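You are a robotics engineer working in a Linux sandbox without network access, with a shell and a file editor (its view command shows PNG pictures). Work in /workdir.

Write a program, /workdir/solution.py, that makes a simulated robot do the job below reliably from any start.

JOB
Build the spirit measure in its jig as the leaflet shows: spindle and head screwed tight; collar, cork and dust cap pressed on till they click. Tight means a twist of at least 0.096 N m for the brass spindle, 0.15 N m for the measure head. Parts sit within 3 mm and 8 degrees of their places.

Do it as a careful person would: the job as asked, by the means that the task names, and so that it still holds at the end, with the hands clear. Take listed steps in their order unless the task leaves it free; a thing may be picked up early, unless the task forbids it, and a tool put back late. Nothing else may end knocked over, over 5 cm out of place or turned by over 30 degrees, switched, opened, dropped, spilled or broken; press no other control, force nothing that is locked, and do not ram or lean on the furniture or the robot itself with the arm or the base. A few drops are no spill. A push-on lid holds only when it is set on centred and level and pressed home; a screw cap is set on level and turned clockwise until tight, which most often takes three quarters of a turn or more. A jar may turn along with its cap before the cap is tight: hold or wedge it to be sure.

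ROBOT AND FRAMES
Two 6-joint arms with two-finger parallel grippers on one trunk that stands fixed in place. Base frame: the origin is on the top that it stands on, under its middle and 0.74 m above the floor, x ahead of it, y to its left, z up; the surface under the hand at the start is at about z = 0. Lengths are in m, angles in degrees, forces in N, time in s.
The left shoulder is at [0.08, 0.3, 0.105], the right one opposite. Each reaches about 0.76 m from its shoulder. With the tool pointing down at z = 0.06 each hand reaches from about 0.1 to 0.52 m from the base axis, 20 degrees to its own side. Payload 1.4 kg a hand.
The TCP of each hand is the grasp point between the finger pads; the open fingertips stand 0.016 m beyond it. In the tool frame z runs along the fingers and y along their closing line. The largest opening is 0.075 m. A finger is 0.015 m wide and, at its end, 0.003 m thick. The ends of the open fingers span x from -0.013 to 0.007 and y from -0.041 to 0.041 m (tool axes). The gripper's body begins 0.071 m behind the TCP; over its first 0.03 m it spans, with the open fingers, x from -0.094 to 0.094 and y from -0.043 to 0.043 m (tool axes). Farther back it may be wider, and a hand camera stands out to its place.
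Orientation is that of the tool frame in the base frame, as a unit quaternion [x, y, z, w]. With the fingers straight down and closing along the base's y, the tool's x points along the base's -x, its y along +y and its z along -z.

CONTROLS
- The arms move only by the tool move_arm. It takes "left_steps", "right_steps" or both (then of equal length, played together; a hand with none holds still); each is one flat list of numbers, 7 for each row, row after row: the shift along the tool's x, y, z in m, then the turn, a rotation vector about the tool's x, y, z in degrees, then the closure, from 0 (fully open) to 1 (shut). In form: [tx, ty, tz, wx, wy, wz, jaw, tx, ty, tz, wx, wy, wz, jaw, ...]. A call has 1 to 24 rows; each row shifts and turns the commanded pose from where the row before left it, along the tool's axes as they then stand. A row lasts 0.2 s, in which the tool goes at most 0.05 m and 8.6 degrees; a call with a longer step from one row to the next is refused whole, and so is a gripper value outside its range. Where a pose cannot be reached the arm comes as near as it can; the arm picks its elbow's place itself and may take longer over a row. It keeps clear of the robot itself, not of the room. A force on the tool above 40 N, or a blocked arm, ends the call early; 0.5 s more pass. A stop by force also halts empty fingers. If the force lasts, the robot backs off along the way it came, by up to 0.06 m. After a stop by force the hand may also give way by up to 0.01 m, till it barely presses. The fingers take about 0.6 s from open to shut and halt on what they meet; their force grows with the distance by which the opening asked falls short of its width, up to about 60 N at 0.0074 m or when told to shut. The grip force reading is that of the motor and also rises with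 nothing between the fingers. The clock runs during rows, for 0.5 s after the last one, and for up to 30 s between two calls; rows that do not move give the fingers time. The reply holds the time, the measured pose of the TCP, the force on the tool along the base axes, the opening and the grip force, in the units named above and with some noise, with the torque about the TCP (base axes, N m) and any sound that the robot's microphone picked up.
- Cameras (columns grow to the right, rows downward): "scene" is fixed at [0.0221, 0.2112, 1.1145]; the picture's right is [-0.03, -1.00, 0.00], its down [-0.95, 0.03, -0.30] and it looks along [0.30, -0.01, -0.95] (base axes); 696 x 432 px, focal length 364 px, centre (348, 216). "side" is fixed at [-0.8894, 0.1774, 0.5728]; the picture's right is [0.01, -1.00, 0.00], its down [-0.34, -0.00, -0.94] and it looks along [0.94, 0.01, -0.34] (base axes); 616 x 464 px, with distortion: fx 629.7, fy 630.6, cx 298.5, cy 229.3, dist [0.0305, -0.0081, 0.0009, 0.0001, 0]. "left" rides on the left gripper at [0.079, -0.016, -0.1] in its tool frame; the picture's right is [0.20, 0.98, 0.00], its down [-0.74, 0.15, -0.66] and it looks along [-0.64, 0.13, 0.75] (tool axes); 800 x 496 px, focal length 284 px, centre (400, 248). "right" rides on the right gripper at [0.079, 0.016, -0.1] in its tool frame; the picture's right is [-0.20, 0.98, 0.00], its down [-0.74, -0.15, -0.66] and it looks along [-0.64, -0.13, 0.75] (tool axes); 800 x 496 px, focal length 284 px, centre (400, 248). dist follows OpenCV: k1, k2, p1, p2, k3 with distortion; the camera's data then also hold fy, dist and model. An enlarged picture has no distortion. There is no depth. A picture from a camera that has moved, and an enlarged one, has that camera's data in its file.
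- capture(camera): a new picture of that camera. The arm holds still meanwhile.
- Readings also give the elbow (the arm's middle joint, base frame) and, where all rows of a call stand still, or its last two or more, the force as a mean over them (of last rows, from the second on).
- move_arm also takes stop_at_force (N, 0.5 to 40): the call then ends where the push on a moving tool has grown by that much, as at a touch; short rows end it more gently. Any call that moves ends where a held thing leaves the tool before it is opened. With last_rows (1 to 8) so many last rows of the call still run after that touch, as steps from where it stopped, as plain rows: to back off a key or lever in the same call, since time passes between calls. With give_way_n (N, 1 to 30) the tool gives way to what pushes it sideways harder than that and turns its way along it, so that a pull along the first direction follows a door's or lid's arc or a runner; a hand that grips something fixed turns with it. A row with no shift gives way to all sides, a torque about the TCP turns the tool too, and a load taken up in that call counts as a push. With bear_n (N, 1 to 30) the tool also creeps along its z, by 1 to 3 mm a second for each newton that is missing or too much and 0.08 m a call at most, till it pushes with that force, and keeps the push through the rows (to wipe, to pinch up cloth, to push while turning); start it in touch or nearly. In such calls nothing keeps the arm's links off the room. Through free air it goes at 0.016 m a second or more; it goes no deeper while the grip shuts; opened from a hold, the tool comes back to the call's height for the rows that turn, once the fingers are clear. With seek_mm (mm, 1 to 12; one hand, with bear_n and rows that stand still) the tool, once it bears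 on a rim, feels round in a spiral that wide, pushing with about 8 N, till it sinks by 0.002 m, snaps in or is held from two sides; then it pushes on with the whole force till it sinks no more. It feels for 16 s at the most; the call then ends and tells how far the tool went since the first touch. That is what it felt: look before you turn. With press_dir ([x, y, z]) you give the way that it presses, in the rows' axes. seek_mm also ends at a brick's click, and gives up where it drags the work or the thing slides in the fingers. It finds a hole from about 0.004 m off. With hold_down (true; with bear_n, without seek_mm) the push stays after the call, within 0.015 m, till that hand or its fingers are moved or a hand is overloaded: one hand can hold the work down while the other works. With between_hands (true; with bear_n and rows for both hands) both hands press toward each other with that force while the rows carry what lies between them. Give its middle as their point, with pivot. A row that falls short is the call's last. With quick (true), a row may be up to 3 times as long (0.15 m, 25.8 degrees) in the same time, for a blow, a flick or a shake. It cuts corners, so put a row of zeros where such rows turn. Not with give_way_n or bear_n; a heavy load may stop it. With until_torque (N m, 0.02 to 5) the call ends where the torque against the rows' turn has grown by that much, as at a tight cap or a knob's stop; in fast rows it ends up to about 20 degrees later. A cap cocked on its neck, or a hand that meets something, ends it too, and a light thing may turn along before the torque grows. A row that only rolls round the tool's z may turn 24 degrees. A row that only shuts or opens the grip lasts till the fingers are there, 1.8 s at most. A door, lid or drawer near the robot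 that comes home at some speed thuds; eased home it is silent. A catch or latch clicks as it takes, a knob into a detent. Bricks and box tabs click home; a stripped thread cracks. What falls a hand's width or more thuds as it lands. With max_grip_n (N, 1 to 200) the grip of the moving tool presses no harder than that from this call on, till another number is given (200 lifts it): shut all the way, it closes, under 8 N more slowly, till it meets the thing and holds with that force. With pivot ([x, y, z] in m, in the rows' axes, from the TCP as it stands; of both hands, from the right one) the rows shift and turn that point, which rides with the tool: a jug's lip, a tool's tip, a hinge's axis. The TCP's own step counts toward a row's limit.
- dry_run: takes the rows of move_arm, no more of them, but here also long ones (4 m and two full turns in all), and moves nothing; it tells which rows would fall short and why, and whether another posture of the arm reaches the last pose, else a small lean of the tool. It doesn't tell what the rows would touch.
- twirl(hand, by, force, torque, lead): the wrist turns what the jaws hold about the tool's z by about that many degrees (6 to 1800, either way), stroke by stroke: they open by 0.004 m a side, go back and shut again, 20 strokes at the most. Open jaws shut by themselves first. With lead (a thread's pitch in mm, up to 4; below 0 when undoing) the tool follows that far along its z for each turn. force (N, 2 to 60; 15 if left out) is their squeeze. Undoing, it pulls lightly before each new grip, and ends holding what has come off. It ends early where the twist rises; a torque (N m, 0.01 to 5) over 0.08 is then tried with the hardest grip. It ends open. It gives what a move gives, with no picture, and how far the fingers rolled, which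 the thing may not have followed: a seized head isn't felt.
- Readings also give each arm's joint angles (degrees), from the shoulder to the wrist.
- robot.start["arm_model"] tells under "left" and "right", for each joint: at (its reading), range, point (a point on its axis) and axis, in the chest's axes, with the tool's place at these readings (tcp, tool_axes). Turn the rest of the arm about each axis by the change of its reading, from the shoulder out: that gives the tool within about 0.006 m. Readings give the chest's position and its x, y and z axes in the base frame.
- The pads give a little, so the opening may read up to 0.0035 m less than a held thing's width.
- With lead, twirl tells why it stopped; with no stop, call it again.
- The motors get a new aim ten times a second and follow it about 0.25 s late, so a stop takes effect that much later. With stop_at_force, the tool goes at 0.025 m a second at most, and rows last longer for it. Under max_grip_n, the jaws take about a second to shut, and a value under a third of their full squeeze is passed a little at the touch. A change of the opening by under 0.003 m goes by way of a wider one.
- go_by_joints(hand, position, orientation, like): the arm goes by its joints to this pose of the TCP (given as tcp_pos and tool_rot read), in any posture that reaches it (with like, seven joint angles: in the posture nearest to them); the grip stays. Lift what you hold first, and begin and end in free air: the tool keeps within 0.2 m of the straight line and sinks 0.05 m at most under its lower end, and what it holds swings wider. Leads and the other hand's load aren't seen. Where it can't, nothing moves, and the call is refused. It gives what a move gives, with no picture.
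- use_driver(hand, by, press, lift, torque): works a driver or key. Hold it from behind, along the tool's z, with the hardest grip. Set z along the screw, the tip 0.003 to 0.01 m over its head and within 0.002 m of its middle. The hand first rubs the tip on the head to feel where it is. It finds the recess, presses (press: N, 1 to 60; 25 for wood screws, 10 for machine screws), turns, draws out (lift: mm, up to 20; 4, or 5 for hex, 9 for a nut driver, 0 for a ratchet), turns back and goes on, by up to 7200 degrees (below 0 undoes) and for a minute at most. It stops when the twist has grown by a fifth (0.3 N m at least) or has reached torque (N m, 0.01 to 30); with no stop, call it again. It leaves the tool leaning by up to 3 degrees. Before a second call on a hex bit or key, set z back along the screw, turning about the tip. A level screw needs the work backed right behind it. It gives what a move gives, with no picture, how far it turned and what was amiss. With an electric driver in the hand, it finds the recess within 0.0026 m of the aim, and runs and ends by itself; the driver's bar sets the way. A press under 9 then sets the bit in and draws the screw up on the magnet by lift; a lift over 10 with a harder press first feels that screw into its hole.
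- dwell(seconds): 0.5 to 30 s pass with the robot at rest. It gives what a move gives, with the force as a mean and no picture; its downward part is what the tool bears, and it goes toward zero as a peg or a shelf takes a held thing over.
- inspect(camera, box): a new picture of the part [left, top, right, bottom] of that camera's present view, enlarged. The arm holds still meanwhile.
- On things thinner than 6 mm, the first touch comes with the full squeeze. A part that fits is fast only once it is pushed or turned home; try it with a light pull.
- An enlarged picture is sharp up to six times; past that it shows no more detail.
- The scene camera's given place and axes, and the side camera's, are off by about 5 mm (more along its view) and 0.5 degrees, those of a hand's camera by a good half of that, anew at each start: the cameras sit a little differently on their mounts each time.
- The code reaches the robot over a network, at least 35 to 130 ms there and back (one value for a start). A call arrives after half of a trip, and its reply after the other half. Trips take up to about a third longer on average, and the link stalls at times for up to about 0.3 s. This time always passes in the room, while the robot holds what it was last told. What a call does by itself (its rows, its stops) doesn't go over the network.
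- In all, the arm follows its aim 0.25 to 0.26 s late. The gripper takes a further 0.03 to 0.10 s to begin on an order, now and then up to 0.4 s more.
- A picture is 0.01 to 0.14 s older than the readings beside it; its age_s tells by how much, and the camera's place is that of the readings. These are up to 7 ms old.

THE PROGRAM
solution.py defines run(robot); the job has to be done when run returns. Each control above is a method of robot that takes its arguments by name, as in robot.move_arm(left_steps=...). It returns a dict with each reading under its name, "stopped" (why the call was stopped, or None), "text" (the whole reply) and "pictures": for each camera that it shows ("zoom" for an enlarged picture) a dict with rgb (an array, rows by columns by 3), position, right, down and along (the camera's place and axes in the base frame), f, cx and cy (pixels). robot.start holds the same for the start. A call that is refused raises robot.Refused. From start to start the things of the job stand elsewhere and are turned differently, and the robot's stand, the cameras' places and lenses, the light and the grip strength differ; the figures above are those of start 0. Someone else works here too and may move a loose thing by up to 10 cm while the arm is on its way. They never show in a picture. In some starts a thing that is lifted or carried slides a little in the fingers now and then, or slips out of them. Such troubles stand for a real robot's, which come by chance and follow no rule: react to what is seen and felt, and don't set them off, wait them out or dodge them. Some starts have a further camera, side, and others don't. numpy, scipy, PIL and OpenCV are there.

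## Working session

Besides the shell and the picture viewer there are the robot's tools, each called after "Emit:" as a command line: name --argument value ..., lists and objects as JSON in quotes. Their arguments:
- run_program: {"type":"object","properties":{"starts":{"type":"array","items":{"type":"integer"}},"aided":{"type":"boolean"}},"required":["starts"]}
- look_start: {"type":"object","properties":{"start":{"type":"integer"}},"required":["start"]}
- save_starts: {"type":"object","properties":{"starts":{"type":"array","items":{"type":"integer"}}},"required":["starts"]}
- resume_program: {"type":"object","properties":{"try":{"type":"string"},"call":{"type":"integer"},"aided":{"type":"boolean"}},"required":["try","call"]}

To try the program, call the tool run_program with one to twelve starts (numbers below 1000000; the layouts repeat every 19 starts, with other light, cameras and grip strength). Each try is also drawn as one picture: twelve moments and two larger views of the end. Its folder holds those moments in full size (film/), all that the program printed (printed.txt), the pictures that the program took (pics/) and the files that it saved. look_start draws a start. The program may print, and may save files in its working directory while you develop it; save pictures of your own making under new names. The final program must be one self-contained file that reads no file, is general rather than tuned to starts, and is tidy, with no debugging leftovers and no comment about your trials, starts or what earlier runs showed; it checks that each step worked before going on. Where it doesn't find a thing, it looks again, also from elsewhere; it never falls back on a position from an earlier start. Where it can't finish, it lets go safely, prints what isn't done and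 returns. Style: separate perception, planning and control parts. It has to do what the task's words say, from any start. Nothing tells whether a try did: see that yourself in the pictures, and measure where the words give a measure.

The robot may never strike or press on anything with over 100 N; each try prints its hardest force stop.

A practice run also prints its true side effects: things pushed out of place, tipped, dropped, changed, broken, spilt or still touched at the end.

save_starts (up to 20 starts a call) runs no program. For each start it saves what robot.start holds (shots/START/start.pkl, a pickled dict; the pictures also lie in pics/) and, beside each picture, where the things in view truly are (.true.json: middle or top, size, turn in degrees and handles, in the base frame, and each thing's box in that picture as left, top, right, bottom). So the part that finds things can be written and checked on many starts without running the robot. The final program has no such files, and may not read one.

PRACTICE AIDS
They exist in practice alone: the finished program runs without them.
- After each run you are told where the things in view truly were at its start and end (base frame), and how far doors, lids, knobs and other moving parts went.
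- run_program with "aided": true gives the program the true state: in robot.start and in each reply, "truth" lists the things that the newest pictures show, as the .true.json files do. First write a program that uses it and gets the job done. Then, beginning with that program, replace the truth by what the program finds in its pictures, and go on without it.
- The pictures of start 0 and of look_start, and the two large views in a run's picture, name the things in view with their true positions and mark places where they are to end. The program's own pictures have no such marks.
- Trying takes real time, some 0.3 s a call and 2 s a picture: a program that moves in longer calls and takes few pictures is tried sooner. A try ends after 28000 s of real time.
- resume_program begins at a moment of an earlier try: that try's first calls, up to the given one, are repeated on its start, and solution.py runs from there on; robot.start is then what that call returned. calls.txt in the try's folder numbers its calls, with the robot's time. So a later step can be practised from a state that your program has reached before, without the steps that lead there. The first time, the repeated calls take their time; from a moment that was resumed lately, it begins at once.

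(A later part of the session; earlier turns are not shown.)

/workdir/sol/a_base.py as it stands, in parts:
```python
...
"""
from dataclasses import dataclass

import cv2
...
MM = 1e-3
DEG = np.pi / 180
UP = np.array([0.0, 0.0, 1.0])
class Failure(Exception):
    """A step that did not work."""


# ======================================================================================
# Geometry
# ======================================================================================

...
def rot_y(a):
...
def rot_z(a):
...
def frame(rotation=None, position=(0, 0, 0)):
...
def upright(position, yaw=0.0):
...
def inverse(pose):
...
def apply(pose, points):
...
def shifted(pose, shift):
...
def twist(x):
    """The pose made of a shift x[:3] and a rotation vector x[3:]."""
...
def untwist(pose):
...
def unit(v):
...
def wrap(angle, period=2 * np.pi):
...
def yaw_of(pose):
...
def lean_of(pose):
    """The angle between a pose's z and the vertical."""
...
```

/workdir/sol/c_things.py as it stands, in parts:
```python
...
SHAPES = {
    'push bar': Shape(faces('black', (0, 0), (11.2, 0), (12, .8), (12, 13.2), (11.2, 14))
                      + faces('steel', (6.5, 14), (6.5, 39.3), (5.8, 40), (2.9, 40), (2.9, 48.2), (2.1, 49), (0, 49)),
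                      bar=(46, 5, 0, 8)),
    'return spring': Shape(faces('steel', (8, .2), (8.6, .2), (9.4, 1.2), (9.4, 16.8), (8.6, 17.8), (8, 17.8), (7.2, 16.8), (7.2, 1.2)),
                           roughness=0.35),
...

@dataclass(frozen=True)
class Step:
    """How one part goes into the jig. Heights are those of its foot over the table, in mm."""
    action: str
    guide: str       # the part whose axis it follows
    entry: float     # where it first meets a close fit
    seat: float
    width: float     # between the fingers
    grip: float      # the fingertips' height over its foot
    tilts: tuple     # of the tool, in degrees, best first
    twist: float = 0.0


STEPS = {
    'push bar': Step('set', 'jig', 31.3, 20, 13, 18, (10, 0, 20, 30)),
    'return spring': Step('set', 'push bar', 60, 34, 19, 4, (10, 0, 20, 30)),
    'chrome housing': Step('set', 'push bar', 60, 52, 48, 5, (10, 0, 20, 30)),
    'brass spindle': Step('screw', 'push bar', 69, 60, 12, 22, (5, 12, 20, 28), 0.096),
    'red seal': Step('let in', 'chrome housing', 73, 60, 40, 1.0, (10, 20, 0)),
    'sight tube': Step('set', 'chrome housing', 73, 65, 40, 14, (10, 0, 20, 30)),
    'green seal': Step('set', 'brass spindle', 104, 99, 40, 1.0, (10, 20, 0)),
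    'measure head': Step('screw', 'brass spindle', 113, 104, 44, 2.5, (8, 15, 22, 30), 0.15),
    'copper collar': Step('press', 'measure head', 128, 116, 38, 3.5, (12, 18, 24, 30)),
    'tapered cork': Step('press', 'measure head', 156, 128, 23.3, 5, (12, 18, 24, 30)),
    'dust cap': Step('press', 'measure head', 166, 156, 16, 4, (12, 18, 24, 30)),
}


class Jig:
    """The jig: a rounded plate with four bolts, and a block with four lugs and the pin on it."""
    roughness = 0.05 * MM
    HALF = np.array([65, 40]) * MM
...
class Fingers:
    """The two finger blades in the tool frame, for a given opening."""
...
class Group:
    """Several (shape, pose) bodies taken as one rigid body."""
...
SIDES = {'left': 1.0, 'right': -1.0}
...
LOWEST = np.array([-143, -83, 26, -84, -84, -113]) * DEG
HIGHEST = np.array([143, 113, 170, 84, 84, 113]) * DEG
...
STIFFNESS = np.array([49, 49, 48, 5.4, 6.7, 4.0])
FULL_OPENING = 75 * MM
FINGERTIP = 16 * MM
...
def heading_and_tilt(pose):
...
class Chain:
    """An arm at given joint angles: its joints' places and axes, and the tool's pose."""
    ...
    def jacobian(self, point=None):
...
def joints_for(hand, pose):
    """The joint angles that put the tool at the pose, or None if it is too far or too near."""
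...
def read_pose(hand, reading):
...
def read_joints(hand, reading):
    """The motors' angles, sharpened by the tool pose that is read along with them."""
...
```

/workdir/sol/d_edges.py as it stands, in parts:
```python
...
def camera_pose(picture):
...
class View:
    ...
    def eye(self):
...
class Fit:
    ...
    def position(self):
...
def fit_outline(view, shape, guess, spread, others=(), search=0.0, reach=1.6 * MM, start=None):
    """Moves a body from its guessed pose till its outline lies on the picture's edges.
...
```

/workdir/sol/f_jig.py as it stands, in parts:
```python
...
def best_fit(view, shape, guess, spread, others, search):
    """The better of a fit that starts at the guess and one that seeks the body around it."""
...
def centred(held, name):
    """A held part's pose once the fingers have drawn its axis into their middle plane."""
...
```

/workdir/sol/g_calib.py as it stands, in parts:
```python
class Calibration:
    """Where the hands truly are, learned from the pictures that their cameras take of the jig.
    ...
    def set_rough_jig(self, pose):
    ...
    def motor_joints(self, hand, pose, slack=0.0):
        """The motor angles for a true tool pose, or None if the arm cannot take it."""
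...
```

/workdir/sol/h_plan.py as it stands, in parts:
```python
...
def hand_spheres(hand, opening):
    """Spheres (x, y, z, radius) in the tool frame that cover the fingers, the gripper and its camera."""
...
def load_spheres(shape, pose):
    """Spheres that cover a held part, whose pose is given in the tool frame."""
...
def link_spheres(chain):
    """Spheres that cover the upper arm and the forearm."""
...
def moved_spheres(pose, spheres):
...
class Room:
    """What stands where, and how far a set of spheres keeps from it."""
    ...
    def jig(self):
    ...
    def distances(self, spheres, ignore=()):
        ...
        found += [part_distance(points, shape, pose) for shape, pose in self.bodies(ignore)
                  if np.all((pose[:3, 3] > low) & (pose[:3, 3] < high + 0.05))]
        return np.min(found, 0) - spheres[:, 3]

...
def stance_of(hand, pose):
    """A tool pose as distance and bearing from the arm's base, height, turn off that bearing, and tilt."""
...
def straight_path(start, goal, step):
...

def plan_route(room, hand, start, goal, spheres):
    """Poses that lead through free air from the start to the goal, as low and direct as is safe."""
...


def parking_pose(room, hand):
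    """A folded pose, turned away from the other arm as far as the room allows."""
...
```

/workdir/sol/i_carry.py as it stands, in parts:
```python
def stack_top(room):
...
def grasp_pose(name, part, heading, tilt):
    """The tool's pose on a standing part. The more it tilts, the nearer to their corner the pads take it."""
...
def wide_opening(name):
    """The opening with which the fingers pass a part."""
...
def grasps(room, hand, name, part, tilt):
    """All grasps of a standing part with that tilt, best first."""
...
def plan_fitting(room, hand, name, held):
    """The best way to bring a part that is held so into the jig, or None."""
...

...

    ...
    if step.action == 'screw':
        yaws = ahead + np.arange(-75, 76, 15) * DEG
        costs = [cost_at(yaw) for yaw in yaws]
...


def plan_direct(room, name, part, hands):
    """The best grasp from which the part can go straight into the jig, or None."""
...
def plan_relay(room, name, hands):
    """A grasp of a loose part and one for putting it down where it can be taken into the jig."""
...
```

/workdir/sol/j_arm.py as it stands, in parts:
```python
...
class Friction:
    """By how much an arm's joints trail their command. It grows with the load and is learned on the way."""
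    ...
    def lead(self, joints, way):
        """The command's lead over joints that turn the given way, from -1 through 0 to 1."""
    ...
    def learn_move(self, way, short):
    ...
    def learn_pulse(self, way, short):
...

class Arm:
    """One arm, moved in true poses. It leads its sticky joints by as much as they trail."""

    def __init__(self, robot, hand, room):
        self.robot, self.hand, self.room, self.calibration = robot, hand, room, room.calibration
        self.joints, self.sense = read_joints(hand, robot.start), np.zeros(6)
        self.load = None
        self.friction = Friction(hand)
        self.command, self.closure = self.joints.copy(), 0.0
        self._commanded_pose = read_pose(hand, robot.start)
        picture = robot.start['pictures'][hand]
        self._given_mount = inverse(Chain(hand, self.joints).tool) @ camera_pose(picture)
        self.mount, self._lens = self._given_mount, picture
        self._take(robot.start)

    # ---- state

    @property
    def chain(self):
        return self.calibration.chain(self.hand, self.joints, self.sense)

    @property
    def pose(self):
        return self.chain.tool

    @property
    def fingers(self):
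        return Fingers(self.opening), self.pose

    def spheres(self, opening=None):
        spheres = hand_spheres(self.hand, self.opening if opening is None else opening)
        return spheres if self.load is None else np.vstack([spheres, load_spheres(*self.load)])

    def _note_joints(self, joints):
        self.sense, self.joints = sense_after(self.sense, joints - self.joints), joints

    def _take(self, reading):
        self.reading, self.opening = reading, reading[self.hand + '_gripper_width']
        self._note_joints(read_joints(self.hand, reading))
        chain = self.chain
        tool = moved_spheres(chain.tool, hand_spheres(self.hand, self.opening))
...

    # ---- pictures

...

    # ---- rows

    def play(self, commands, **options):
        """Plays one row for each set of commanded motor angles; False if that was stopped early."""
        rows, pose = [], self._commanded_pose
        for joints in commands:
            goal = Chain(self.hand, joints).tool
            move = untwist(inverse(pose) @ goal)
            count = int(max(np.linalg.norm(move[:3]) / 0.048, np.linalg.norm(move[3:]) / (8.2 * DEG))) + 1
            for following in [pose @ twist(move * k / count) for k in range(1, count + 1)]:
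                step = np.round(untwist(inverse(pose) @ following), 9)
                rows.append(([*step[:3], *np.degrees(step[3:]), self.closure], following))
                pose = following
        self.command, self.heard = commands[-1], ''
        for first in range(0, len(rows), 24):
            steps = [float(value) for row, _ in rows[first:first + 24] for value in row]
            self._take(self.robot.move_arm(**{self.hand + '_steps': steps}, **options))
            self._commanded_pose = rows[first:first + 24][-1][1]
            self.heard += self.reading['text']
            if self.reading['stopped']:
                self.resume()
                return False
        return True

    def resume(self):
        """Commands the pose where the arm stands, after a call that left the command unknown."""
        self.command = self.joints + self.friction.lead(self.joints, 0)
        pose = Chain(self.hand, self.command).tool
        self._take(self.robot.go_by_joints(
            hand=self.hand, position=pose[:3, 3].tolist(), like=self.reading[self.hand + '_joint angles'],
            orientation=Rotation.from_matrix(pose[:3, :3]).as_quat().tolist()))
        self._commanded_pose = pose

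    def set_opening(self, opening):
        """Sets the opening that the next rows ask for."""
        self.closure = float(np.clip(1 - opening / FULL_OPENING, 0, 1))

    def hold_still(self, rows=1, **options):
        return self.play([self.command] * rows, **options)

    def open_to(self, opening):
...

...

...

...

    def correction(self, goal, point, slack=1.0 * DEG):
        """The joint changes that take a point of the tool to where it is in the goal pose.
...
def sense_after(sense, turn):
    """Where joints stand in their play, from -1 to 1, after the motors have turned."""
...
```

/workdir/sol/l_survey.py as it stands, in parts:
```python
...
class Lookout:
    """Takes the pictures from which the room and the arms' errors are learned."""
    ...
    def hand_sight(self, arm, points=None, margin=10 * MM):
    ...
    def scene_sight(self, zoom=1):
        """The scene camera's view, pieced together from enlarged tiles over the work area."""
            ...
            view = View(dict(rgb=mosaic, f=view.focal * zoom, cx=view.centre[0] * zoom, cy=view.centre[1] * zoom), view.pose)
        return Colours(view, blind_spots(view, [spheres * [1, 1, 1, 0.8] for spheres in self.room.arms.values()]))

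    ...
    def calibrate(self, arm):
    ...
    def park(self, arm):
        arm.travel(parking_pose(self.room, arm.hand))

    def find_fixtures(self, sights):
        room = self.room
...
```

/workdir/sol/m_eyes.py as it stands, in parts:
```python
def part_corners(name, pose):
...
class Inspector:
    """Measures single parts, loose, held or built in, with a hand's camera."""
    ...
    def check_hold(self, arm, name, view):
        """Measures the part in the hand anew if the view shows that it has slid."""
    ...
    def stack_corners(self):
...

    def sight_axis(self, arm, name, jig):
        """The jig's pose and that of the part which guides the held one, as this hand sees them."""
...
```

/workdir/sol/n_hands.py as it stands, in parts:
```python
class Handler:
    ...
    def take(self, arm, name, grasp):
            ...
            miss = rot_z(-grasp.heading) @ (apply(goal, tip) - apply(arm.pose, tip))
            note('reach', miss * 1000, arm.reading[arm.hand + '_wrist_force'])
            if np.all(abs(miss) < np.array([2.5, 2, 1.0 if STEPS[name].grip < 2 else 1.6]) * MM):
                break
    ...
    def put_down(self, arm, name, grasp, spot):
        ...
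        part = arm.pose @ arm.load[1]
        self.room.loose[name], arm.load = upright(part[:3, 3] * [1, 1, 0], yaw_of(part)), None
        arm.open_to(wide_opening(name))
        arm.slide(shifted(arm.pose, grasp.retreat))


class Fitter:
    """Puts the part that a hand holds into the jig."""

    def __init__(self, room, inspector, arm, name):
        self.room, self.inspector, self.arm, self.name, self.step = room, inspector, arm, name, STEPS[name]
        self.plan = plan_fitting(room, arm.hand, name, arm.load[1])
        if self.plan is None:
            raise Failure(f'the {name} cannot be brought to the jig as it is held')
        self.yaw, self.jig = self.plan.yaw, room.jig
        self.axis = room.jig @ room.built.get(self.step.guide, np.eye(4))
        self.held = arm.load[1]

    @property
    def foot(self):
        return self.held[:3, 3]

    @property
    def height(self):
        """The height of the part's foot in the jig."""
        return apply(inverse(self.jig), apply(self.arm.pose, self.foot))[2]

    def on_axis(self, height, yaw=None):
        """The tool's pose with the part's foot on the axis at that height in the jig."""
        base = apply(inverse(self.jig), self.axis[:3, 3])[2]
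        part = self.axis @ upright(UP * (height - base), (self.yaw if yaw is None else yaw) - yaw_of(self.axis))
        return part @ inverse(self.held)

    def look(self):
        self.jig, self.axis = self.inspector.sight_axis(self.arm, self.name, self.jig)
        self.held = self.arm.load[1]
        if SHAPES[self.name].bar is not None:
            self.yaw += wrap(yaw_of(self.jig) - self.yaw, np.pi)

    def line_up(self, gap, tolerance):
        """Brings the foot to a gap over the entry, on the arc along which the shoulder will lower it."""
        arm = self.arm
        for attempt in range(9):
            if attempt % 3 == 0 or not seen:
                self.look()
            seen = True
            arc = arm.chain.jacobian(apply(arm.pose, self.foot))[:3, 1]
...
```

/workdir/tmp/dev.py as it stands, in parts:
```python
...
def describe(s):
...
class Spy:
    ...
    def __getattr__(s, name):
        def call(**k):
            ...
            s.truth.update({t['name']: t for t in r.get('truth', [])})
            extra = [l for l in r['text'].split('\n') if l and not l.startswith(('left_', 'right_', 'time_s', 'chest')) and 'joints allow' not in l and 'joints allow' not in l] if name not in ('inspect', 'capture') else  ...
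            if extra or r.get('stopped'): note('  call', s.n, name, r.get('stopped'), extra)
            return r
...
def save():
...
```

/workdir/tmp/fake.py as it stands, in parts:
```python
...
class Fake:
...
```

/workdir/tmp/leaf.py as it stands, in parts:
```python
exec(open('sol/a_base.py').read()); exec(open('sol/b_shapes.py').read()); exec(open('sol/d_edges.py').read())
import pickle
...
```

```bash
cd /workdir && python - <<'E'
import pickle
st=pickle.load(open('shots/0/start.pkl','rb'))
for h in ('left','right'): print(st['arm_model'][h]['range'], st['arm_model'][h]['at'])
E
cat > tmp/z.py <<'E'
exec(open('tmp/plan_test.py').read().split("if __name__")[0])
room=room_of(9); room.calibration.set_rough_jig(upright([.294,-.06,0],-45*DEG))
for name in list(STEPS)[:7]: room.loose.pop(name,None); room.built[name]=frame(None,UP*STEPS[name].seat*MM)
name='measure head'; part=room.loose[name]
for hand in SIDES:
  for tilt in (0,8,15,22,30):
    g=grasps(room,hand,name,part,tilt*DEG)
    pose=grasp_pose(name,part,0,tilt*DEG)
    print(hand,tilt,len(g),[round(x.heading/DEG) for x in g][:3],plan_fitting(room,hand,name,inverse(pose)@part))
print(stance_of('right',room.jig),stance_of('right',part))
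for tilt in (8,15,22,30):
  held=inverse(grasp_pose(name,part,0,tilt*DEG))@part
  for h in (121,104):
    print(tilt,h,[np.round(joints_for('right',upright(room.jig[:3,3]+UP*h*MM,stance_of('right',room.jig)[1]+y*DEG)@inverse(held))[3]/DEG) for y in range(-90,91,15)])
E
python tmp/z.py
```

```text
[[-148.0, 173.0], [-88.0, 118.0], [0.0, 0.0], [2.0, 175.0], [-88.0, 88.0], [2.0, 178.0], [-118.0, 118.0]] [0.65, 24.86, 0.0, 76.36, 78.53, 89.02, 0.99]
[[-148.0, 173.0], [-88.0, 118.0], [0.0, 0.0], [2.0, 175.0], [-88.0, 88.0], [2.0, 178.0], [-118.0, 118.0]] [0.61, 25.64, 0.0, 73.83, 81.24, 89.02, 0.95]
{'name': 'push bar', 'centre': [0.258, 0.138, 0.025], 'size': [0.092, 0.024, 0.049], 'yaw': 127.0, 'tilt': 0, 'foot_top_z': [0.0, 0.049]} {'name': 'seal rest', 'centre': [0.634, 0.244, 0.006], 'size': [0.15, 0.06, 0.012], 'yaw': -158.0, 'tilt': 0, 'foot_top_z': [0.0, 0.012], 'box': [305, 269, 372, 350]}
left 0 0 [] None
left 8 0 [] None
left 15 0 [] Fitting(yaw=np.float64(-1.9718054873205375), stroke=np.float64(1.5707963267948966), cost=np.float64(0.7730916981780565))
left 22 0 [] Fitting(yaw=np.float64(-1.7100060995213882), stroke=np.float64(2.094395102393195), cost=np.float64(0.33030237170775645))
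left 30 0 [] Fitting(yaw=np.float64(-1.7100060995213882), stroke=np.float64(2.094395102393195), cost=np.float64(0.31133930591809134))
right 0 13 [16, 1, 31] Fitting(yaw=np.float64(-1.226526217081922), stroke=np.float64(1.0471975511965979), cost=np.float64(1.8759644838991043))
right 8 13 [16, 31, 1] Fitting(yaw=np.float64(0.34427010971297467), stroke=np.float64(2.6179938779914944), cost=np.float64(0.11267966251812878))
right 15 13 [16, 31, 1] Fitting(yaw=np.float64(0.34427010971297467), stroke=np.float64(2.6179938779914944), cost=np.float64(0.10381267284338591))
right 22 13 [16, 1, 31] Fitting(yaw=np.float64(0.34427010971297467), stroke=np.float64(2.6179938779914944), cost=np.float64(0.11606474364514785))
right 30 13 [16, 31, 1] Fitting(yaw=np.float64(0.34427010971297467), stroke=np.float64(2.6179938779914944), cost=np.float64(0.14969211526017134))
[ 0.34  0.8   0.   -1.58  3.14] [ 0.35  0.29  0.   -2.05  3.14]
8 121 [np.float64(74.0), np.float64(75.0), np.float64(76.0), np.float64(77.0), np.float64(79.0), np.float64(81.0), np.float64(83.0), np.float64(85.0), np.float64(86.0), np.float64(88.0), np.float64(89.0), np.float64(89.0), np.float64(89.0)]
8 104 [np.float64(70.0), np.float64(71.0), np.float64(72.0), np.float64(73.0), np.float64(75.0), np.float64(77.0), np.float64(79.0), np.float64(81.0), np.float64(82.0), np.float64(84.0), np.float64(85.0), np.float64(85.0), np.float64(85.0)]
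15 121 [np.float64(66.0), np.float64(67.0), np.float64(70.0), np.float64(73.0), np.float64(77.0), np.float64(81.0), np.float64(85.0), np.float64(89.0), np.float64(93.0), np.float64(95.0), np.float64(97.0), np.float64(98.0), np.float64(98.0)]
15 104 [np.float64(62.0), np.float64(63.0), np.float64(66.0), np.float64(69.0), np.float64(73.0), np.float64(77.0), np.float64(81.0), np.float64(85.0), np.float64(89.0), np.float64(91.0), np.float64(93.0), np.float64(94.0), np.float64(94.0)]
22 121 [np.float64(57.0), np.float64(59.0), np.float64(63.0), np.float64(69.0), np.float64(75.0), np.float64(82.0), np.float64(89.0), np.float64(95.0), np.float64(100.0), np.float64(104.0), np.float64(106.0), np.float64(107.0), np.float64(107.0)]
22 104 [np.float64(53.0), np.float64(56.0), np.float64(59.0), np.float64(65.0), np.float64(71.0), np.float64(78.0), np.float64(85.0), np.float64(91.0), np.float64(96.0), np.float64(99.0), np.float64(102.0), np.float64(103.0), np.float64(103.0)]
30 121 [np.float64(48.0), np.float64(51.0), np.float64(56.0), np.float64(64.0), np.float64(74.0), np.float64(83.0), np.float64(93.0), np.float64(101.0), np.float64(108.0), np.float64(113.0), np.float64(117.0), np.float64(118.0), np.float64(118.0)]
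30 104 [np.float64(44.0), np.float64(47.0), np.float64(52.0), np.float64(60.0), np.float64(70.0), np.float64(80.0), np.float64(89.0), np.float64(97.0), np.float64(104.0), np.float64(109.0), np.float64(112.0), np.float64(114.0), np.float64(113.0)]
```

```bash
cd /workdir && cat > tmp/e1.py <<'E'
import sys; sys.path.insert(0,'tmp')
from sub import *
sub('sol/a_base.py',('''    """A step that did not work."""
''','''    """A step that did not work."""


class Dropped(Failure):
    """The held part has left the fingers."""
'''),("from dataclasses import dataclass\n","import re\nfrom dataclasses import dataclass\n"))
between('sol/j_arm.py','class Arm:','    # ---- pictures','''class Arm:
    """One arm, moved in true poses. It leads its sticky joints by as much as they trail."""

    def __init__(self, robot, hand, room):
        self.robot, self.hand, self.room, self.calibration = robot, hand, room, room.calibration
        self.joints, self.sense = read_joints(hand, robot.start), np.zeros(6)
        self.opening = robot.start[hand + '_gripper_width']
        self.load, self.sounds = None, []
        self.friction = Friction(hand)
        self.command, self.closure = self.joints.copy(), 0.0
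        self._commanded_pose, self._reading = read_pose(hand, robot.start), robot.start
        self._lens = robot.start['pictures'][hand]
        self.mount = self._given_mount = inverse(Chain(hand, self.joints).tool) @ camera_pose(self._lens)
        room.arms[hand] = self.bulk()

    # ---- state

    @property
    def chain(self):
        return self.calibration.chain(self.hand, self.joints, self.sense)

    @property
    def pose(self):
        return self.chain.tool

    @property
    def fingers(self):
        return Fingers(self.opening), self.pose

    def spheres(self):
        """The hand and its load in the tool frame."""
        spheres = hand_spheres(self.hand, max(self.opening, FULL_OPENING * (1 - self.closure)))
        return spheres if self.load is None else np.vstack([spheres, load_spheres(*self.load)])

    def bulk(self):
        """The whole arm, coarsely, in the base frame."""
        tool = moved_spheres(self.pose, hand_spheres(self.hand, self.opening))
        return np.vstack([tool[tool[:, 3] > 7 * MM], link_spheres(self.chain)])

    def _note_joints(self, joints):
        self.sense, self.joints = sense_after(self.sense, joints - self.joints), joints

    def _take(self, reading):
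        self._reading, self.opening = reading, reading[self.hand + '_gripper_width']
        self._note_joints(read_joints(self.hand, reading))
        for line in re.findall(r'heard: (.*)', reading['text']):
            self.sounds += re.findall(r'[a-z]+', line)

''')
between('sol/j_arm.py','    # ---- rows','    def correction','''    # ---- rows

    def play(self, commands, opening=None, **options):
        """Plays a row for each set of commanded motor angles, and then one that sets the opening."""
        commands = np.clip(commands, LOWEST - 3.5 * DEG, HIGHEST + 3.5 * DEG)
        rows, pose = [], self._commanded_pose
        for joints in commands:
            move = untwist(inverse(pose) @ Chain(self.hand, joints).tool)
            count = int(max(np.linalg.norm(move[:3]) / 0.048, np.linalg.norm(move[3:]) / (8.4 * DEG))) + 1
            for following in [pose @ twist(move * k / count) for k in range(1, count + 1)]:
                step = np.round(untwist(inverse(pose) @ following), 9)
                rows.append([*step[:3], *np.degrees(step[3:]), self.closure])
                pose = following
        if opening is not None:
            self.set_opening(opening)
            rows.append([0] * 6 + [self.closure])
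        self.command, self._commanded_pose = commands[-1], pose
        for first in range(0, len(rows), 24):
            steps = [float(value) for row in rows[first:first + 24] for value in row]
            reading = self.robot.move_arm(**{self.hand + '_steps': steps}, **options)
            self._take(reading)
            if reading['stopped'] or 'out of reach' in reading['text']:
                self.resume()
                break
        if self.load is not None and ('left the tool' in str(reading['stopped']) or self.opening < 2.5 * MM):
            self.load = None
            raise Dropped(f'the {self.hand} hand lost its part')
        if reading['stopped']:
            raise Failure(f'the {self.hand} hand was stopped')

    def resume(self):
        """Commands the pose where the arm stands, after a call that left the command unknown."""
        self.command = np.clip(self.relaxed(), LOWEST - 3.5 * DEG, HIGHEST + 3.5 * DEG)
        self._commanded_pose = pose = Chain(self.hand, self.command).tool
        self._take(self.robot.go_by_joints(
            hand=self.hand, position=pose[:3, 3].tolist(), like=self._reading[self.hand + '_joint angles'],
            orientation=Rotation.from_matrix(pose[:3, :3]).as_quat().tolist()))

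    def relaxed(self):
        """The command under which the arm stays where it is and pushes on nothing."""
        return self.joints + self.friction.lead(self.joints, 0)

    def set_opening(self, opening):
        """Sets the opening that the next rows ask for."""
        self.closure = float(np.clip(1 - opening / FULL_OPENING, 0, 1))

    def open_to(self, opening):
        self.load = None
        self.play([self.relaxed()], opening)

    def shut(self, force):
        self.set_opening(0)
        self.play([self.command] * 2, max_grip_n=force)

    # ---- moves

    def joints_along(self, poses):
        """The motor angles from here through the poses, and the way that each joint last turns."""
        path, sense = [self.joints], self.sense
        for pose in poses:
            joints = self.calibration.motor_joints(self.hand, pose, 9 * DEG)
            if joints is None:
                raise Failure(f'the {self.hand} hand cannot reach that far')
            play = self.calibration.play(self.hand)
            sense = sense_after(sense, joints - play * sense - path[-1])
            path.append(joints - play * sense)
        path = np.array(path)
        return np.vstack([path[:-1], path[-1] + 0.3 * (path[-2] - path[-1]), path[-1]]), sense

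    def commands_along(self, path):
        way = np.clip(np.diff(path, axis=0) / (0.04 * DEG), -1, 1)
        return [joints + self.friction.lead(joints, w) for joints, w in zip(path[1:], way)], way[-1]

    def bearing(self, joints, point, force):
        """The extra lead with which the joints push at a point of the tool with a force."""
        chain = Chain(self.hand, joints)
        return chain.jacobian(apply(chain.tool, point))[:3].T @ force / STIFFNESS

    def follow(self, poses, free=True):
        """Goes through the poses, one row each, and comes to rest at the last."""
        path, sense = self.joints_along(poses)
        commands, way = self.commands_along(path)
        self.play([*commands, commands[-1], path[-1] + self.friction.lead(path[-1], 0)])
        self.sense, short = sense, path[-1] - self.joints
        if free and abs(short).max() < 2 * DEG:
            steady = (abs(path[-1] - path[max(0, len(path) - 6)]) > 1.5 * DEG) & (abs(way) == 1)
            self.friction.learn_move(way * steady, short)
            DATA.append(('move', self.hand, way * steady, short, path[-1] - path[-3]))
        elif free:
            note('SHORT', short / DEG)

    def travel(self, goal):
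        """Goes to the goal by a free way."""
        self.follow(plan_route(self.room, self.hand, self.pose, goal, self.spheres()))

    def slide(self, goal, step=12 * MM, free=True):
        """Goes to the goal in a straight line."""
        self.follow(straight_path(self.pose, goal, step), free)

    def withdraw(self, shift):
        """Draws the empty hand away in a straight line, tilting it where the wrist needs that."""
        poses = straight_path(self.pose, shifted(self.pose, shift), 12 * MM)
        self.follow([tilted_into_reach(self.room, self.hand, pose) for pose in poses])

    def nudge(self, change):
        """Turns joints by small angles with a short pulse, which friction does not swallow."""
        start, way = self.joints, np.sign(change) * (abs(change) > 0.06 * DEG)
        pulse = start + self.friction.pulse(start, change, way)
        self.play([pulse, pulse, self.relaxed() + change * abs(way)])
        self.friction.learn_pulse(way, start + change - self.joints)
        DATA.append(('nudge', self.hand, change, self.joints - start))

    def dip(self, point, depth):
        """Lowers or lifts a point of the tool by the shoulder alone, so that the other joints stay stuck."""
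        chain, way = self.chain, np.eye(6)[1] * np.sign(depth)
        change = way * abs(depth / chain.jacobian(apply(chain.tool, point))[2, 1])
        start = self.joints + self.friction.lead(self.joints, way)
        commands = [start + change * share for share in (.35, .7, 1, 1)]
        self.play([*commands, commands[-1] - way * 0.5 * DEG])

    def lean_on(self, point, force, rows=3):
        """Pushes at a point of the tool with a force, by commanding each joint to bear its share."""
        start, goal = self.command, self.relaxed() + self.bearing(self.joints, point, force)
        self.play([start + (goal - start) * (k + 1) / rows for k in range(rows)])

    def turn(self, poses, point, force):
        """Turns about the vertical through the poses while pushing; gives the torque that is then borne."""
        path, _ = self.joints_along(poses)
        commands, _ = self.commands_along(path)
        commands = [command + self.bearing(joints, point, force) for command, joints in zip(commands, path[1:])]
        self.play([*commands, commands[-1]])
        rates = (path[-1] - path[-3]) / abs(wrap(yaw_of(poses[-1]) - yaw_of(poses[-2])))
        note('lag', (path[-1] - self.joints) / DEG, rates)
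        return STIFFNESS * (path[-1] - self.joints) @ rates

''')
sub('sol/h_plan.py',('''def plan_route(''','''def tilted_into_reach(room, hand, pose):
    """The pose, tilted about the fingertips by as little as keeps the wrist off its end."""
    tip = frame(None, UP * FINGERTIP)
    for more_tilt in np.arange(0, 40, 1.0) * DEG:
        other = pose @ tip @ frame(rot_y(-more_tilt)) @ inverse(tip)
        if room.calibration.motor_joints(hand, other) is not None:
            return other
    return pose


def plan_route('''))
sub('sol/l_survey.py',("""        arm.travel(parking_pose(self.room, arm.hand))
""","""        arm.travel(parking_pose(self.room, arm.hand))
        self.room.arms[arm.hand] = arm.bulk()
"""),("[spheres * [1, 1, 1, 0.8] for spheres in self.room.arms.values()]","[arm.bulk() * [1, 1, 1, 0.8] for arm in self.arms.values()]"))
sub('sol/i_carry.py',("np.arange(-75, 76, 15)","np.arange(-90, 91, 15)"))
between('sol/m_eyes.py','    def sight_axis',None,'''    def fit_stack(self, view, jig, others):
        """The jig's pose in a view, from the outline of all that is built."""
        middle = frame(None, UP * max(stack_top(self.room) - 0.04, 0))
        stack = Group([(self.stack(), inverse(middle))])
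        fit = best_fit(view, stack, jig @ middle, np.array([1.5 * MM, 1.5 * MM, 0.8 * MM, *[.4 * DEG] * 3]), others, 4 * MM)
        note('stack', fit.support, untwist(inverse(self.room.jig @ middle) @ fit.pose) * np.repeat([1000, 1 / DEG], 3), view=view, bodies=[(stack, fit.pose)], others=others)
        return fit.pose @ inverse(middle)

    def sight_axis(self, arm, name, jig):
        """The jig's pose and that of the part which guides the held one, as this hand sees them."""
        room, guide = self.room, STEPS[name].guide
        shape, held = arm.load
        view = arm.look(np.vstack([self.stack_corners(), part_corners(name, arm.pose @ held)]), 5 * MM)
        self.check_hold(arm, name, view)
        others = [arm.fingers, (shape, arm.pose @ arm.load[1])]
        jig = self.fit_stack(view, jig, others)
        if guide == 'jig':
            return jig, jig
        others += [(SHAPES[other], jig @ pose) for other, pose in room.built.items() if other != guide]
        spread = np.array([.4 * MM, .4 * MM, .15 * MM, .15 * DEG, .15 * DEG, .3 * DEG])
        fit = fit_outline(view, SHAPES[guide], jig @ room.built[guide], spread, others, reach=1.0 * MM)
        note('guide', fit.support, fit.points, (inverse(jig) @ fit.pose)[:3, 3] * 1000, (inverse(jig) @ fit.pose)[:2, 2] / DEG)
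        return jig, fit.pose

    def measure_seat(self, arm, name, jig, guess):
        """The jig's pose, and the fit in the jig's frame of a part that stands about at the guess there."""
        shape = SHAPES[name]
        view = arm.look(np.vstack([self.stack_corners(), part_corners(name, jig @ guess)]), 8 * MM)
        jig = self.fit_stack(view, jig, [arm.fingers, (shape, jig @ guess)])
        spread = np.array([.4 * MM, .4 * MM, 3 * MM, 1 * DEG, 1 * DEG, 1 * DEG])
        fit = best_fit(view, shape, jig @ guess, spread, [arm.fingers, (self.stack(), jig)], 8 * MM)
        note('seat', name, fit.support, (inverse(jig) @ fit.pose)[:3, 3] * 1000, (inverse(jig) @ fit.pose)[:2, 2] / DEG, view=view, bodies=[(self.stack(), jig), (shape, fit.pose)], others=[arm.fingers])
        fit.pose = inverse(jig) @ fit.pose
        return jig, fit
''')
sub('sol/n_hands.py',(", arm.reading[arm.hand + '_wrist_force'])\n            if np.all",")\n            if np.all"),("arm.reading[","arm._reading["),
("""        self.room.loose[name], arm.load = upright(part[:3, 3] * [1, 1, 0], yaw_of(part)), None
        arm.open_to(wide_opening(name))
        arm.slide(shifted(arm.pose, grasp.retreat))""","""        self.room.loose[name] = upright(part[:3, 3] * [1, 1, 0], yaw_of(part))
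        arm.open_to(wide_opening(name))
        arm.withdraw(grasp.retreat)"""))
between('sol/n_hands.py','class Fitter',None,'''class Fitter:
    """Puts the part that a hand holds into the jig."""
    SEARCH = np.array([(0, 0), (0, 0), (.9, 0), (-.9, 0), (0, .9), (0, -.9), (1.6, 0), (-1.6, 0), (0, 0)]) * MM

    def __init__(self, room, inspector, arm, name):
        self.room, self.inspector, self.arm, self.name, self.step = room, inspector, arm, name, STEPS[name]
        self.entry, self.seat = self.step.entry * MM, self.step.seat * MM
        self.plan = plan_fitting(room, arm.hand, name, arm.load[1])
        if self.plan is None:
            raise Failure(f'the {name} cannot be brought to the jig as it is held')
        self.yaw, self.jig = self.plan.yaw, room.jig
        self.axis = room.jig @ room.built.get(self.step.guide, np.eye(4))
        self.held = arm.load[1]

    @property
    def foot(self):
        return self.held[:3, 3]

    @property
    def height(self):
        """The height of the part's foot in the jig."""
        return apply(inverse(self.jig), apply(self.arm.pose, self.foot))[2]

    def on_axis(self, height, yaw=None):
        """The tool's pose with the part's foot on the axis at that height in the jig."""
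        base = apply(inverse(self.jig), self.axis[:3, 3])[2]
        part = self.axis @ upright(UP * (height - base), (self.yaw if yaw is None else yaw) - yaw_of(self.axis))
        return part @ inverse(self.held)

    def hold(self, held):
        self.held, self.arm.load = held, (SHAPES[self.name], held)

    def look(self):
        self.jig, self.axis = self.inspector.sight_axis(self.arm, self.name, self.jig)
        self.held = self.arm.load[1]
        if SHAPES[self.name].bar is not None:
            self.yaw += wrap(yaw_of(self.jig) - self.yaw, np.pi)

    def bring(self):
        arm, top = self.arm, stack_top(self.room)
        arm.travel(self.on_axis(top + 8 * MM))
        self.look()
        if top > self.entry + 2 * MM:
            for _ in range(3):
                if np.linalg.norm(apply(self.on_axis(self.height) - arm.pose, self.foot)) < 1.2 * MM:
                    break
                arm.nudge(arm.correction(self.on_axis(self.height), self.foot))
        arm.slide(self.on_axis(self.entry + 4.5 * MM), 8 * MM)

    def line_up(self, offset):
        """Brings the foot over the entry, onto the arc along which the shoulder will lower it."""
        arm, moves = self.arm, 0
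        self.look()
        for attempt in range(10):
            arc = arm.chain.jacobian(apply(arm.pose, self.foot))[:3, 1]
            gap = np.clip(self.height - self.entry, 2.3 * MM, 5.5 * MM)
            goal = shifted(self.on_axis(self.entry + gap), arc / arc[2] * [1, 1, 0] * (gap + 0.5 * MM) + offset)
            miss = apply(goal - arm.pose, self.foot)
            turn = np.linalg.norm(untwist(goal @ inverse(arm.pose))[3:])
            note('line', miss * 1000, turn / DEG, 'over', (self.height - self.entry) * 1000)
            if np.linalg.norm(miss) < (0.5 + 0.04 * attempt) * MM and turn < 1.8 * DEG:
                return
            if np.linalg.norm(miss) > 5 * MM or turn > 4 * DEG:
                arm.slide(goal, 5 * MM)
                moves += 4
            else:
                arm.nudge(arm.correction(goal, self.foot))
                moves += 1
            if moves >= 4:
                self.look()
                moves = 0

    def sink(self):
        """Lowers the part onto the entry and pushes lightly; True if it has gone in."""
        arm, inside = self.arm, self.entry - self.step.depth * MM
        arm.dip(self.foot, self.height - self.entry + 4.5 * MM)
        self.report('dip')
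        if self.height > inside - 0.7 * MM and self.step.action != 'let in':
            arm.lean_on(self.foot, -UP * 3.5)
            self.report('lean')
        if self.height < inside - 2 * MM:
            return True
        self.look()
        self.report('seen')
        if self.step.action == 'let in':
            return np.linalg.norm(apply(inverse(self.axis) @ arm.pose, self.foot)[:2]) < 1.0 * MM
        return self.height < inside

    def judge_distance(self):
        """A part that stands on the entry shows how its distance from the camera was misjudged."""
        sight = unit(self.foot - self.arm.mount[:3, 3])
        farther = (self.entry - self.height) / (self.arm.pose[2, :3] @ sight)
        most = 6 * SHAPES[self.name].roughness
        note('farther', farther * 1000)
        self.hold(shifted(self.held, sight * np.clip(0.8 * farther, -most, most)))

    def enter(self):
        for ahead, across in self.SEARCH:
            self.line_up(rot_z(heading_and_tilt(self.arm.pose)[0]) @ [ahead, across, 0])
            if self.sink():
                return
            if self.step.action != 'let in':
                self.judge_distance()
            self.arm.dip(self.foot, self.height - self.entry - 4.5 * MM)
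        raise Failure(f'the {self.name} does not go in')

    def report(self, word):
        arm = self.arm
        local = apply(inverse(self.axis), apply(arm.pose, self.foot))
        note(word, 'h', self.height * 1000, 'off', local[:2] * 1000, 'lean', lean_of(inverse(self.axis) @ arm.pose @ self.held) / DEG, 'w', arm.opening * 1000, arm._reading[arm.hand + '_wrist_force'], (arm.command - arm.joints) / DEG)

    def lower(self, height):
        self.arm.slide(self.on_axis(height - 1.5 * MM), 4 * MM, free=False)
        self.report('lower')
        if self.height > height + 1 * MM:
            self.arm.lean_on(self.foot, -UP * 4)
            self.report('lean')

    @property
    def clicked(self):
        return [sound for sound in self.arm.sounds if sound in ('snap', 'pop')][-1:] == ['snap']

    def press(self):
        self.arm.shut(38)
        for force in (4, 8, 12, 16, 20, 24):
            if self.clicked:
                break
            self.arm.lean_on(self.foot, -UP * force)
            self.report('press %d' % force)
        self.arm.lean_on(self.foot, -UP * 2)
        self.report('eased')

    def stroke_poses(self, height, drop=0.0):
        shares = np.linspace(0, 1, int(np.ceil(self.plan.stroke / (8 * DEG))) + 1)
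        return [self.on_axis(height - drop * share, self.yaw - self.plan.stroke * share) for share in shares]

    def grip_anew(self, height):
        """Opens, turns back and takes hold again; gives the part's height as it is then seen."""
        arm = self.arm
        arm.open_to(self.step.width * MM + 14 * MM)
        self.held = self.first_held
        arm.follow(self.stroke_poses(height)[-2::-1])
        self.jig, fit = self.inspector.measure_seat(arm, self.name, self.jig, upright(UP * height))
        self.axis = self.jig @ upright(fit.position)
        height = fit.position[2]
        if np.linalg.norm(apply(self.on_axis(height) - arm.pose, self.foot)) > 2.5 * MM:
            arm.nudge(arm.correction(self.on_axis(height), self.foot))
        arm.shut(self.squeeze)
        self.hold(centred(inverse(arm.pose) @ self.on_axis(height) @ self.first_held, self.name))
        self.report('shut')
        return height

    def screw(self):
        arm, height, twists = self.arm, self.height, []
        self.first_held, self.squeeze = self.held, self.step.squeeze
        for stroke in range(int(9 * 2 * np.pi / self.plan.stroke)):
            twists.append(arm.turn(self.stroke_poses(height, 0.5 * MM)[1:], self.foot, -UP * 2.5))
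            self.report('stroke %d twist %.3f' % (stroke, twists[-1]))
            if stroke > 2 and min(twists[-2:]) - np.median(twists[:-2]) > 1.2 * self.step.twist:
                break
            height = self.grip_anew(height)
            TRUE(self.name)
        for self.squeeze in OVER.get(self.name, ()):
            height = self.grip_anew(height)
            TRUE(self.name)
            self.report('over %d twist %.3f' % (self.squeeze, arm.turn(self.stroke_poses(height)[1:9], self.foot, -UP * 2.5)))
            arm.open_to(self.step.width * MM + 14 * MM)
            arm.follow(self.stroke_poses(height)[9:])

    def let_go(self):
        arm, room = self.arm, self.room
        yaw = yaw_of(inverse(self.jig) @ arm.pose @ self.held)
        arm.open_to(wide_opening(self.name))
        top = max(stack_top(room), self.seat + SHAPES[self.name].height)
        arm.withdraw(UP * (top + 6 * MM - apply(arm.pose, UP * FINGERTIP)[2]))
        _, fit = self.inspector.measure_seat(arm, self.name, self.jig, upright(UP * self.seat, yaw))
        room.built[self.name] = upright([*np.clip(fit.position[:2], -0.7 * MM, 0.7 * MM), self.seat], yaw_of(fit.pose))

    def run(self):
        self.arm.sounds.clear()
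        self.bring()
        self.enter()
        CHECKPOINT(self.name + ' in', self)
        self.finish()

    def finish(self):
        if self.step.action == 'set':
            self.lower(self.seat)
        if self.step.action == 'press':
            self.lower(self.seat + 2 * MM)
            self.press()
        if self.step.action == 'screw':
            self.screw()
        self.let_go()
''')
between('sol/c_things.py','@dataclass(frozen=True)','class Jig','''@dataclass(frozen=True)
class Step:
    """How one part goes into the jig. Heights are those of its foot over the table, in mm."""
    action: str
    guide: str       # the part whose axis it follows
    entry: float     # where it first meets a close fit
    depth: float     # how far below that it has surely gone in
    seat: float
    width: float     # between the fingers
    grip: float      # the fingertips' height over its foot
    tilts: tuple     # of the tool, in degrees, best first
    twist: float = 0.0
    squeeze: float = 0.0


STEPS = {
    'push bar': Step('set', 'jig', 31.3, 2.5, 20, 13, 18, (10, 0, 20, 30)),
    'return spring': Step('set', 'push bar', 60, 3.5, 34, 19, 4, (10, 0, 20, 30)),
    'chrome housing': Step('set', 'push bar', 60, 2.5, 52, 48, 5, (10, 0, 20, 30)),
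    'brass spindle': Step('screw', 'push bar', 69, 1.5, 60, 12, 22, (12, 5, 20, 28), 0.096, 20),
    'red seal': Step('let in', 'chrome housing', 73, 0, 60, 40, 1.0, (10, 20, 0)),
    'sight tube': Step('set', 'chrome housing', 73, 2.5, 65, 40, 14, (10, 0, 20, 30)),
    'green seal': Step('set', 'brass spindle', 104, 2.2, 99, 40, 1.0, (10, 20, 0)),
    'measure head': Step('screw', 'brass spindle', 113, 1.5, 104, 44, 2.5, (12, 18, 6, 24, 30), 0.15, 10),
    'copper collar': Step('press', 'measure head', 128, 2.5, 116, 38, 3.5, (12, 18, 24, 30)),
    'tapered cork': Step('press', 'measure head', 156, 3.5, 128, 23.3, 5, (12, 18, 24, 30)),
    'dust cap': Step('press', 'measure head', 166, 2.2, 156, 16, 4, (12, 18, 24, 30)),
}


''')
E
python tmp/e1.py
cat > tmp/dev2.py <<'E'
E
python - <<'E'
s=open('/workdir/tmp/dev.py').read()
s=s.replace("and 'joints allow' not in l and 'joints allow' not in l]","and 'joints allow' not in l and 'stops so far' not in l]").replace("r.get('stopped'), extra)","str(r.get('stopped'))[:80], [e[:110] for e in extra if not e.startswith('stopped')])")
s=s.replace("s.n = 0\n","s.n = 0; ROBOT[0] = s\n")
s+='''WORLD = {}; OVER = {}
def TRUE(name):
    t = ROBOT[0].truth.get(name)
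    if t: note('   true', name, t['foot_top_z'], 'yaw', t['yaw'], 'tilt', t['tilt'], t['centre'][:2])
def CHECKPOINT(label, extra=None):
    room, arms = WORLD['room'], WORLD['arms']
    plain = lambda o, skip: {k: v for k, v in o.__dict__.items() if k not in skip}
    state = dict(n=ROBOT[0].n, cal=room.calibration.__dict__, room=plain(room, ['calibration']), more=WORLD.get('more', lambda: None)(),
                 arms={h: (plain(a, ['robot', 'room', 'calibration', 'friction', 'load', '_reading', '_lens']), a.friction.__dict__, a.load and (describe(a.load[0]), a.load[1]),
                           {k: v for k, v in a._lens.items() if k != 'rgb'}) for h, a in arms.items()})
    if isinstance(extra, Fitter): state['fitter'] = (extra.arm.hand, plain(extra, ['room', 'inspector', 'arm', 'step', 'plan']), extra.plan.__dict__)
    WORLD.setdefault('ck', {})[ROBOT[0].n] = pickle.dumps(state)
    pickle.dump(WORLD['ck'], open('ck.pkl', 'wb')); note('checkpoint', label, 'call', ROBOT[0].n)
def restore(robot, run, n):
    state = pickle.loads(pickle.load(open('/workdir/runs/%s/ck.pkl' % run, 'rb'))[n])
    room = Room(Calibration()); room.calibration.__dict__.update(state['cal']); room.__dict__.update(state['room']); arms = {}
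    for h, (d, f, load, lens) in state['arms'].items():
        a = arms[h] = Arm.__new__(Arm); a.__dict__.update(d); a.robot, a.room, a.calibration = robot, room, room.calibration
        a.friction = Friction(h); a.friction.__dict__.update(f); a.load = load and (SHAPES[load[0]], load[1]); a._reading = robot.start
        a._lens = dict(lens, rgb=np.zeros((496, 800, 3), np.uint8))
    robot.n = n
    return room, arms, state
'''
open('/workdir/tmp/dev.py','w').write(s)
E
cat > tmp/run_b.py <<'E'
def truth_line(robot, names):
    robot.capture(camera='scene')
    for n in names: TRUE(n)
def truth_pose(t):
    return upright(np.array(t['centre']) - UP * SHAPES[t['name']].height / 2, t['yaw'] * DEG)
def run(robot):
    robot = Spy(robot)
    try:
        room = Room(Calibration()); arms = {h: Arm(robot, h, room) for h in SIDES}; look = Lookout(robot, room, arms)
        WORLD.update(room=room, arms=arms)
        look.find_fixtures([look.scene_sight()])
        for a in arms.values(): look.park(a)
        s = look.scene_sight(3); note('scene', view=s.view); LOG[-1]['seen'] = s.seen > 0; LOG[-1]['truth'] = dict(robot.truth)
        look.find_fixtures([s])
        for name, t in robot.truth.items():
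            if name in SHAPES: room.loose[name] = truth_pose(t)
        t = robot.truth['seal rest']; room.rest = upright(np.array(t['centre']) * [1, 1, 0], t['yaw'] * DEG)
        lay = room.loose['push bar'][0, 3]
        if abs(lay - .244) < .004: OVER['brass spindle'] = (30, 45, 60)
        if abs(lay - .218) < .004 or abs(lay - .292) < .004: OVER['measure head'] = (15, 20, 30, 45, 60)
        insp = Inspector(room); handler = Handler(room, insp); ready = set(); last = [None]
        def use(hand):
            a = arms[hand]
            if last[0] is not None and last[0] is not a: look.park(last[0])
            last[0] = a
            if hand not in ready:
                look.calibrate(a); ready.add(hand)
                v = room.calibration.values[a.hand]; note(a.hand, v[:18] / DEG, v[18:21] * 1000, v[21:] / DEG, room.jig[:2, 3] * 1000)
                w = look.hand_sight(a); note('wide', view=w.view); LOG[-1]['seen'] = w.seen > 0; LOG[-1]['truth'] = dict(robot.truth)
            return a
        for h in sorted(SIDES, key=lambda h: -stance_of(h, room.jig)[0]): use(h)
        for name in list(STEPS)[:UPTO]:
          for attempt in range(3):
            note('=====', name); CHECKPOINT(name)
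            try:
                g = plan_direct(room, name, room.loose[name], list(SIDES))
                if g is None:
                    take, put = plan_relay(room, name, list(SIDES)); a = use(take.hand)
                    spot = (put.pose @ inverse(take.pose) @ room.loose[name])[:3, 3] * [1, 1, 0]
                    note('relay', take.hand, take.tilt / DEG, spot)
                    handler.take(a, name, take); handler.put_down(a, name, put, spot)
                    g = plan_direct(room, name, room.loose[name], list(SIDES))
                a = use(g.hand); note('grasp', g.hand, g.tilt / DEG, g.heading / DEG)
                handler.take(a, name, g)
                Fitter(room, insp, a, name).run()
                truth_line(robot, [name])
                break
            except Failure as e:
                note('FAILURE', name, e); a = last[0]
                if a.load is not None or attempt == 2: raise
                note('  at', a.pose[:3, 3], 'opening', a.opening)
                a.open_to(FULL_OPENING); a.withdraw(UP * 0.06); CHECKPOINT('trouble')
                w = look.hand_sight(a); note('wide', view=w.view); LOG[-1]['seen'] = w.seen > 0; LOG[-1]['truth'] = dict(robot.truth)
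                look.park(a)
                s = look.scene_sight(3); note('scene', view=s.view); LOG[-1]['seen'] = s.seen > 0; LOG[-1]['truth'] = dict(robot.truth)
                TRUE(name)
                if robot.truth[name]['tilt'] > 10: raise
                for n, t in robot.truth.items():
                    if n in SHAPES and n not in room.built: room.loose[n] = truth_pose(t)
        look.park(last[0])
        truth_line(robot, list(STEPS))
    except Failure as e:
        print('FAILED', e)
    finally:
        save()
UPTO = 11; VIEWS = 8
E
./mk.sh tmp/run_b.py; cat tmp/fake.py | head -70
```

```text
# a crude stand-in robot for catching programming errors
exec(open('solution.py').read())
import sys,os
class Fake:
    class Refused(Exception): pass
    def __init__(s,n):
        s.start=pickle.load(open(f'/workdir/shots/{n}/start.pkl','rb')); s.r=dict(s.start); s.p={h:read_pose(h,s.r) for h in SIDES}
        s.m={h:inverse(s.p[h])@camera_pose(s.r['pictures'][h]) for h in SIDES}
    def move_arm(s,**k):
        for h in SIDES:
            rows=np.reshape(k.get(h+'_steps',[]),(-1,7)); assert len(rows)<=24
            for r in rows:
                assert np.linalg.norm(r[:3])<=.05 and np.linalg.norm(r[3:6])<=8.6
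                s.p[h]=s.p[h]@twist(np.r_[r[:3],np.radians(r[3:6])]); s.r[h+'_gripper_width']=.075*(1-r[6]); s.r['time_s']+=.2
            q=np.degrees(joints_for(h,s.p[h])); g=SIDES[h]
            s.r.update({h+'_tcp_pos':s.p[h][:3,3],h+'_tool_rot':Rotation.from_matrix(s.p[h][:3,:3]).as_quat(),h+'_joint angles':[-g*q[0],q[1],0,q[2],q[3],90-g*q[4],-g*q[5]]})
        s.r['time_s']+=.6; s.r['text']=''; return dict(s.r)
    def capture(s,camera):
        p=dict(s.start['pictures'][camera])
        if camera in SIDES: C=s.p[camera]@s.m[camera]; p.update(position=C[:3,3],right=C[:3,0],down=C[:3,1],along=C[:3,2])
        return dict(pictures={camera:p},text='')
    def inspect(s,camera,box):
        p=s.capture(camera)['pictures'][camera]; H,W=p['rgb'].shape[:2]; k=W/(box[2]-box[0])
        p.update(rgb=cv2.resize(p['rgb'][box[1]:box[3],box[0]:box[2]],(W,H)),f=p['f']*k,cx=(p['cx']-box[0])*k,cy=(p['cy']-box[1])*k)
        return dict(pictures={'zoom':p},text='')
os.chdir('/tmp'); t=time.time()
try: run(Fake(int(sys.argv[1])))
finally: print('\n'.join(TEXT),time.time()-t)
```

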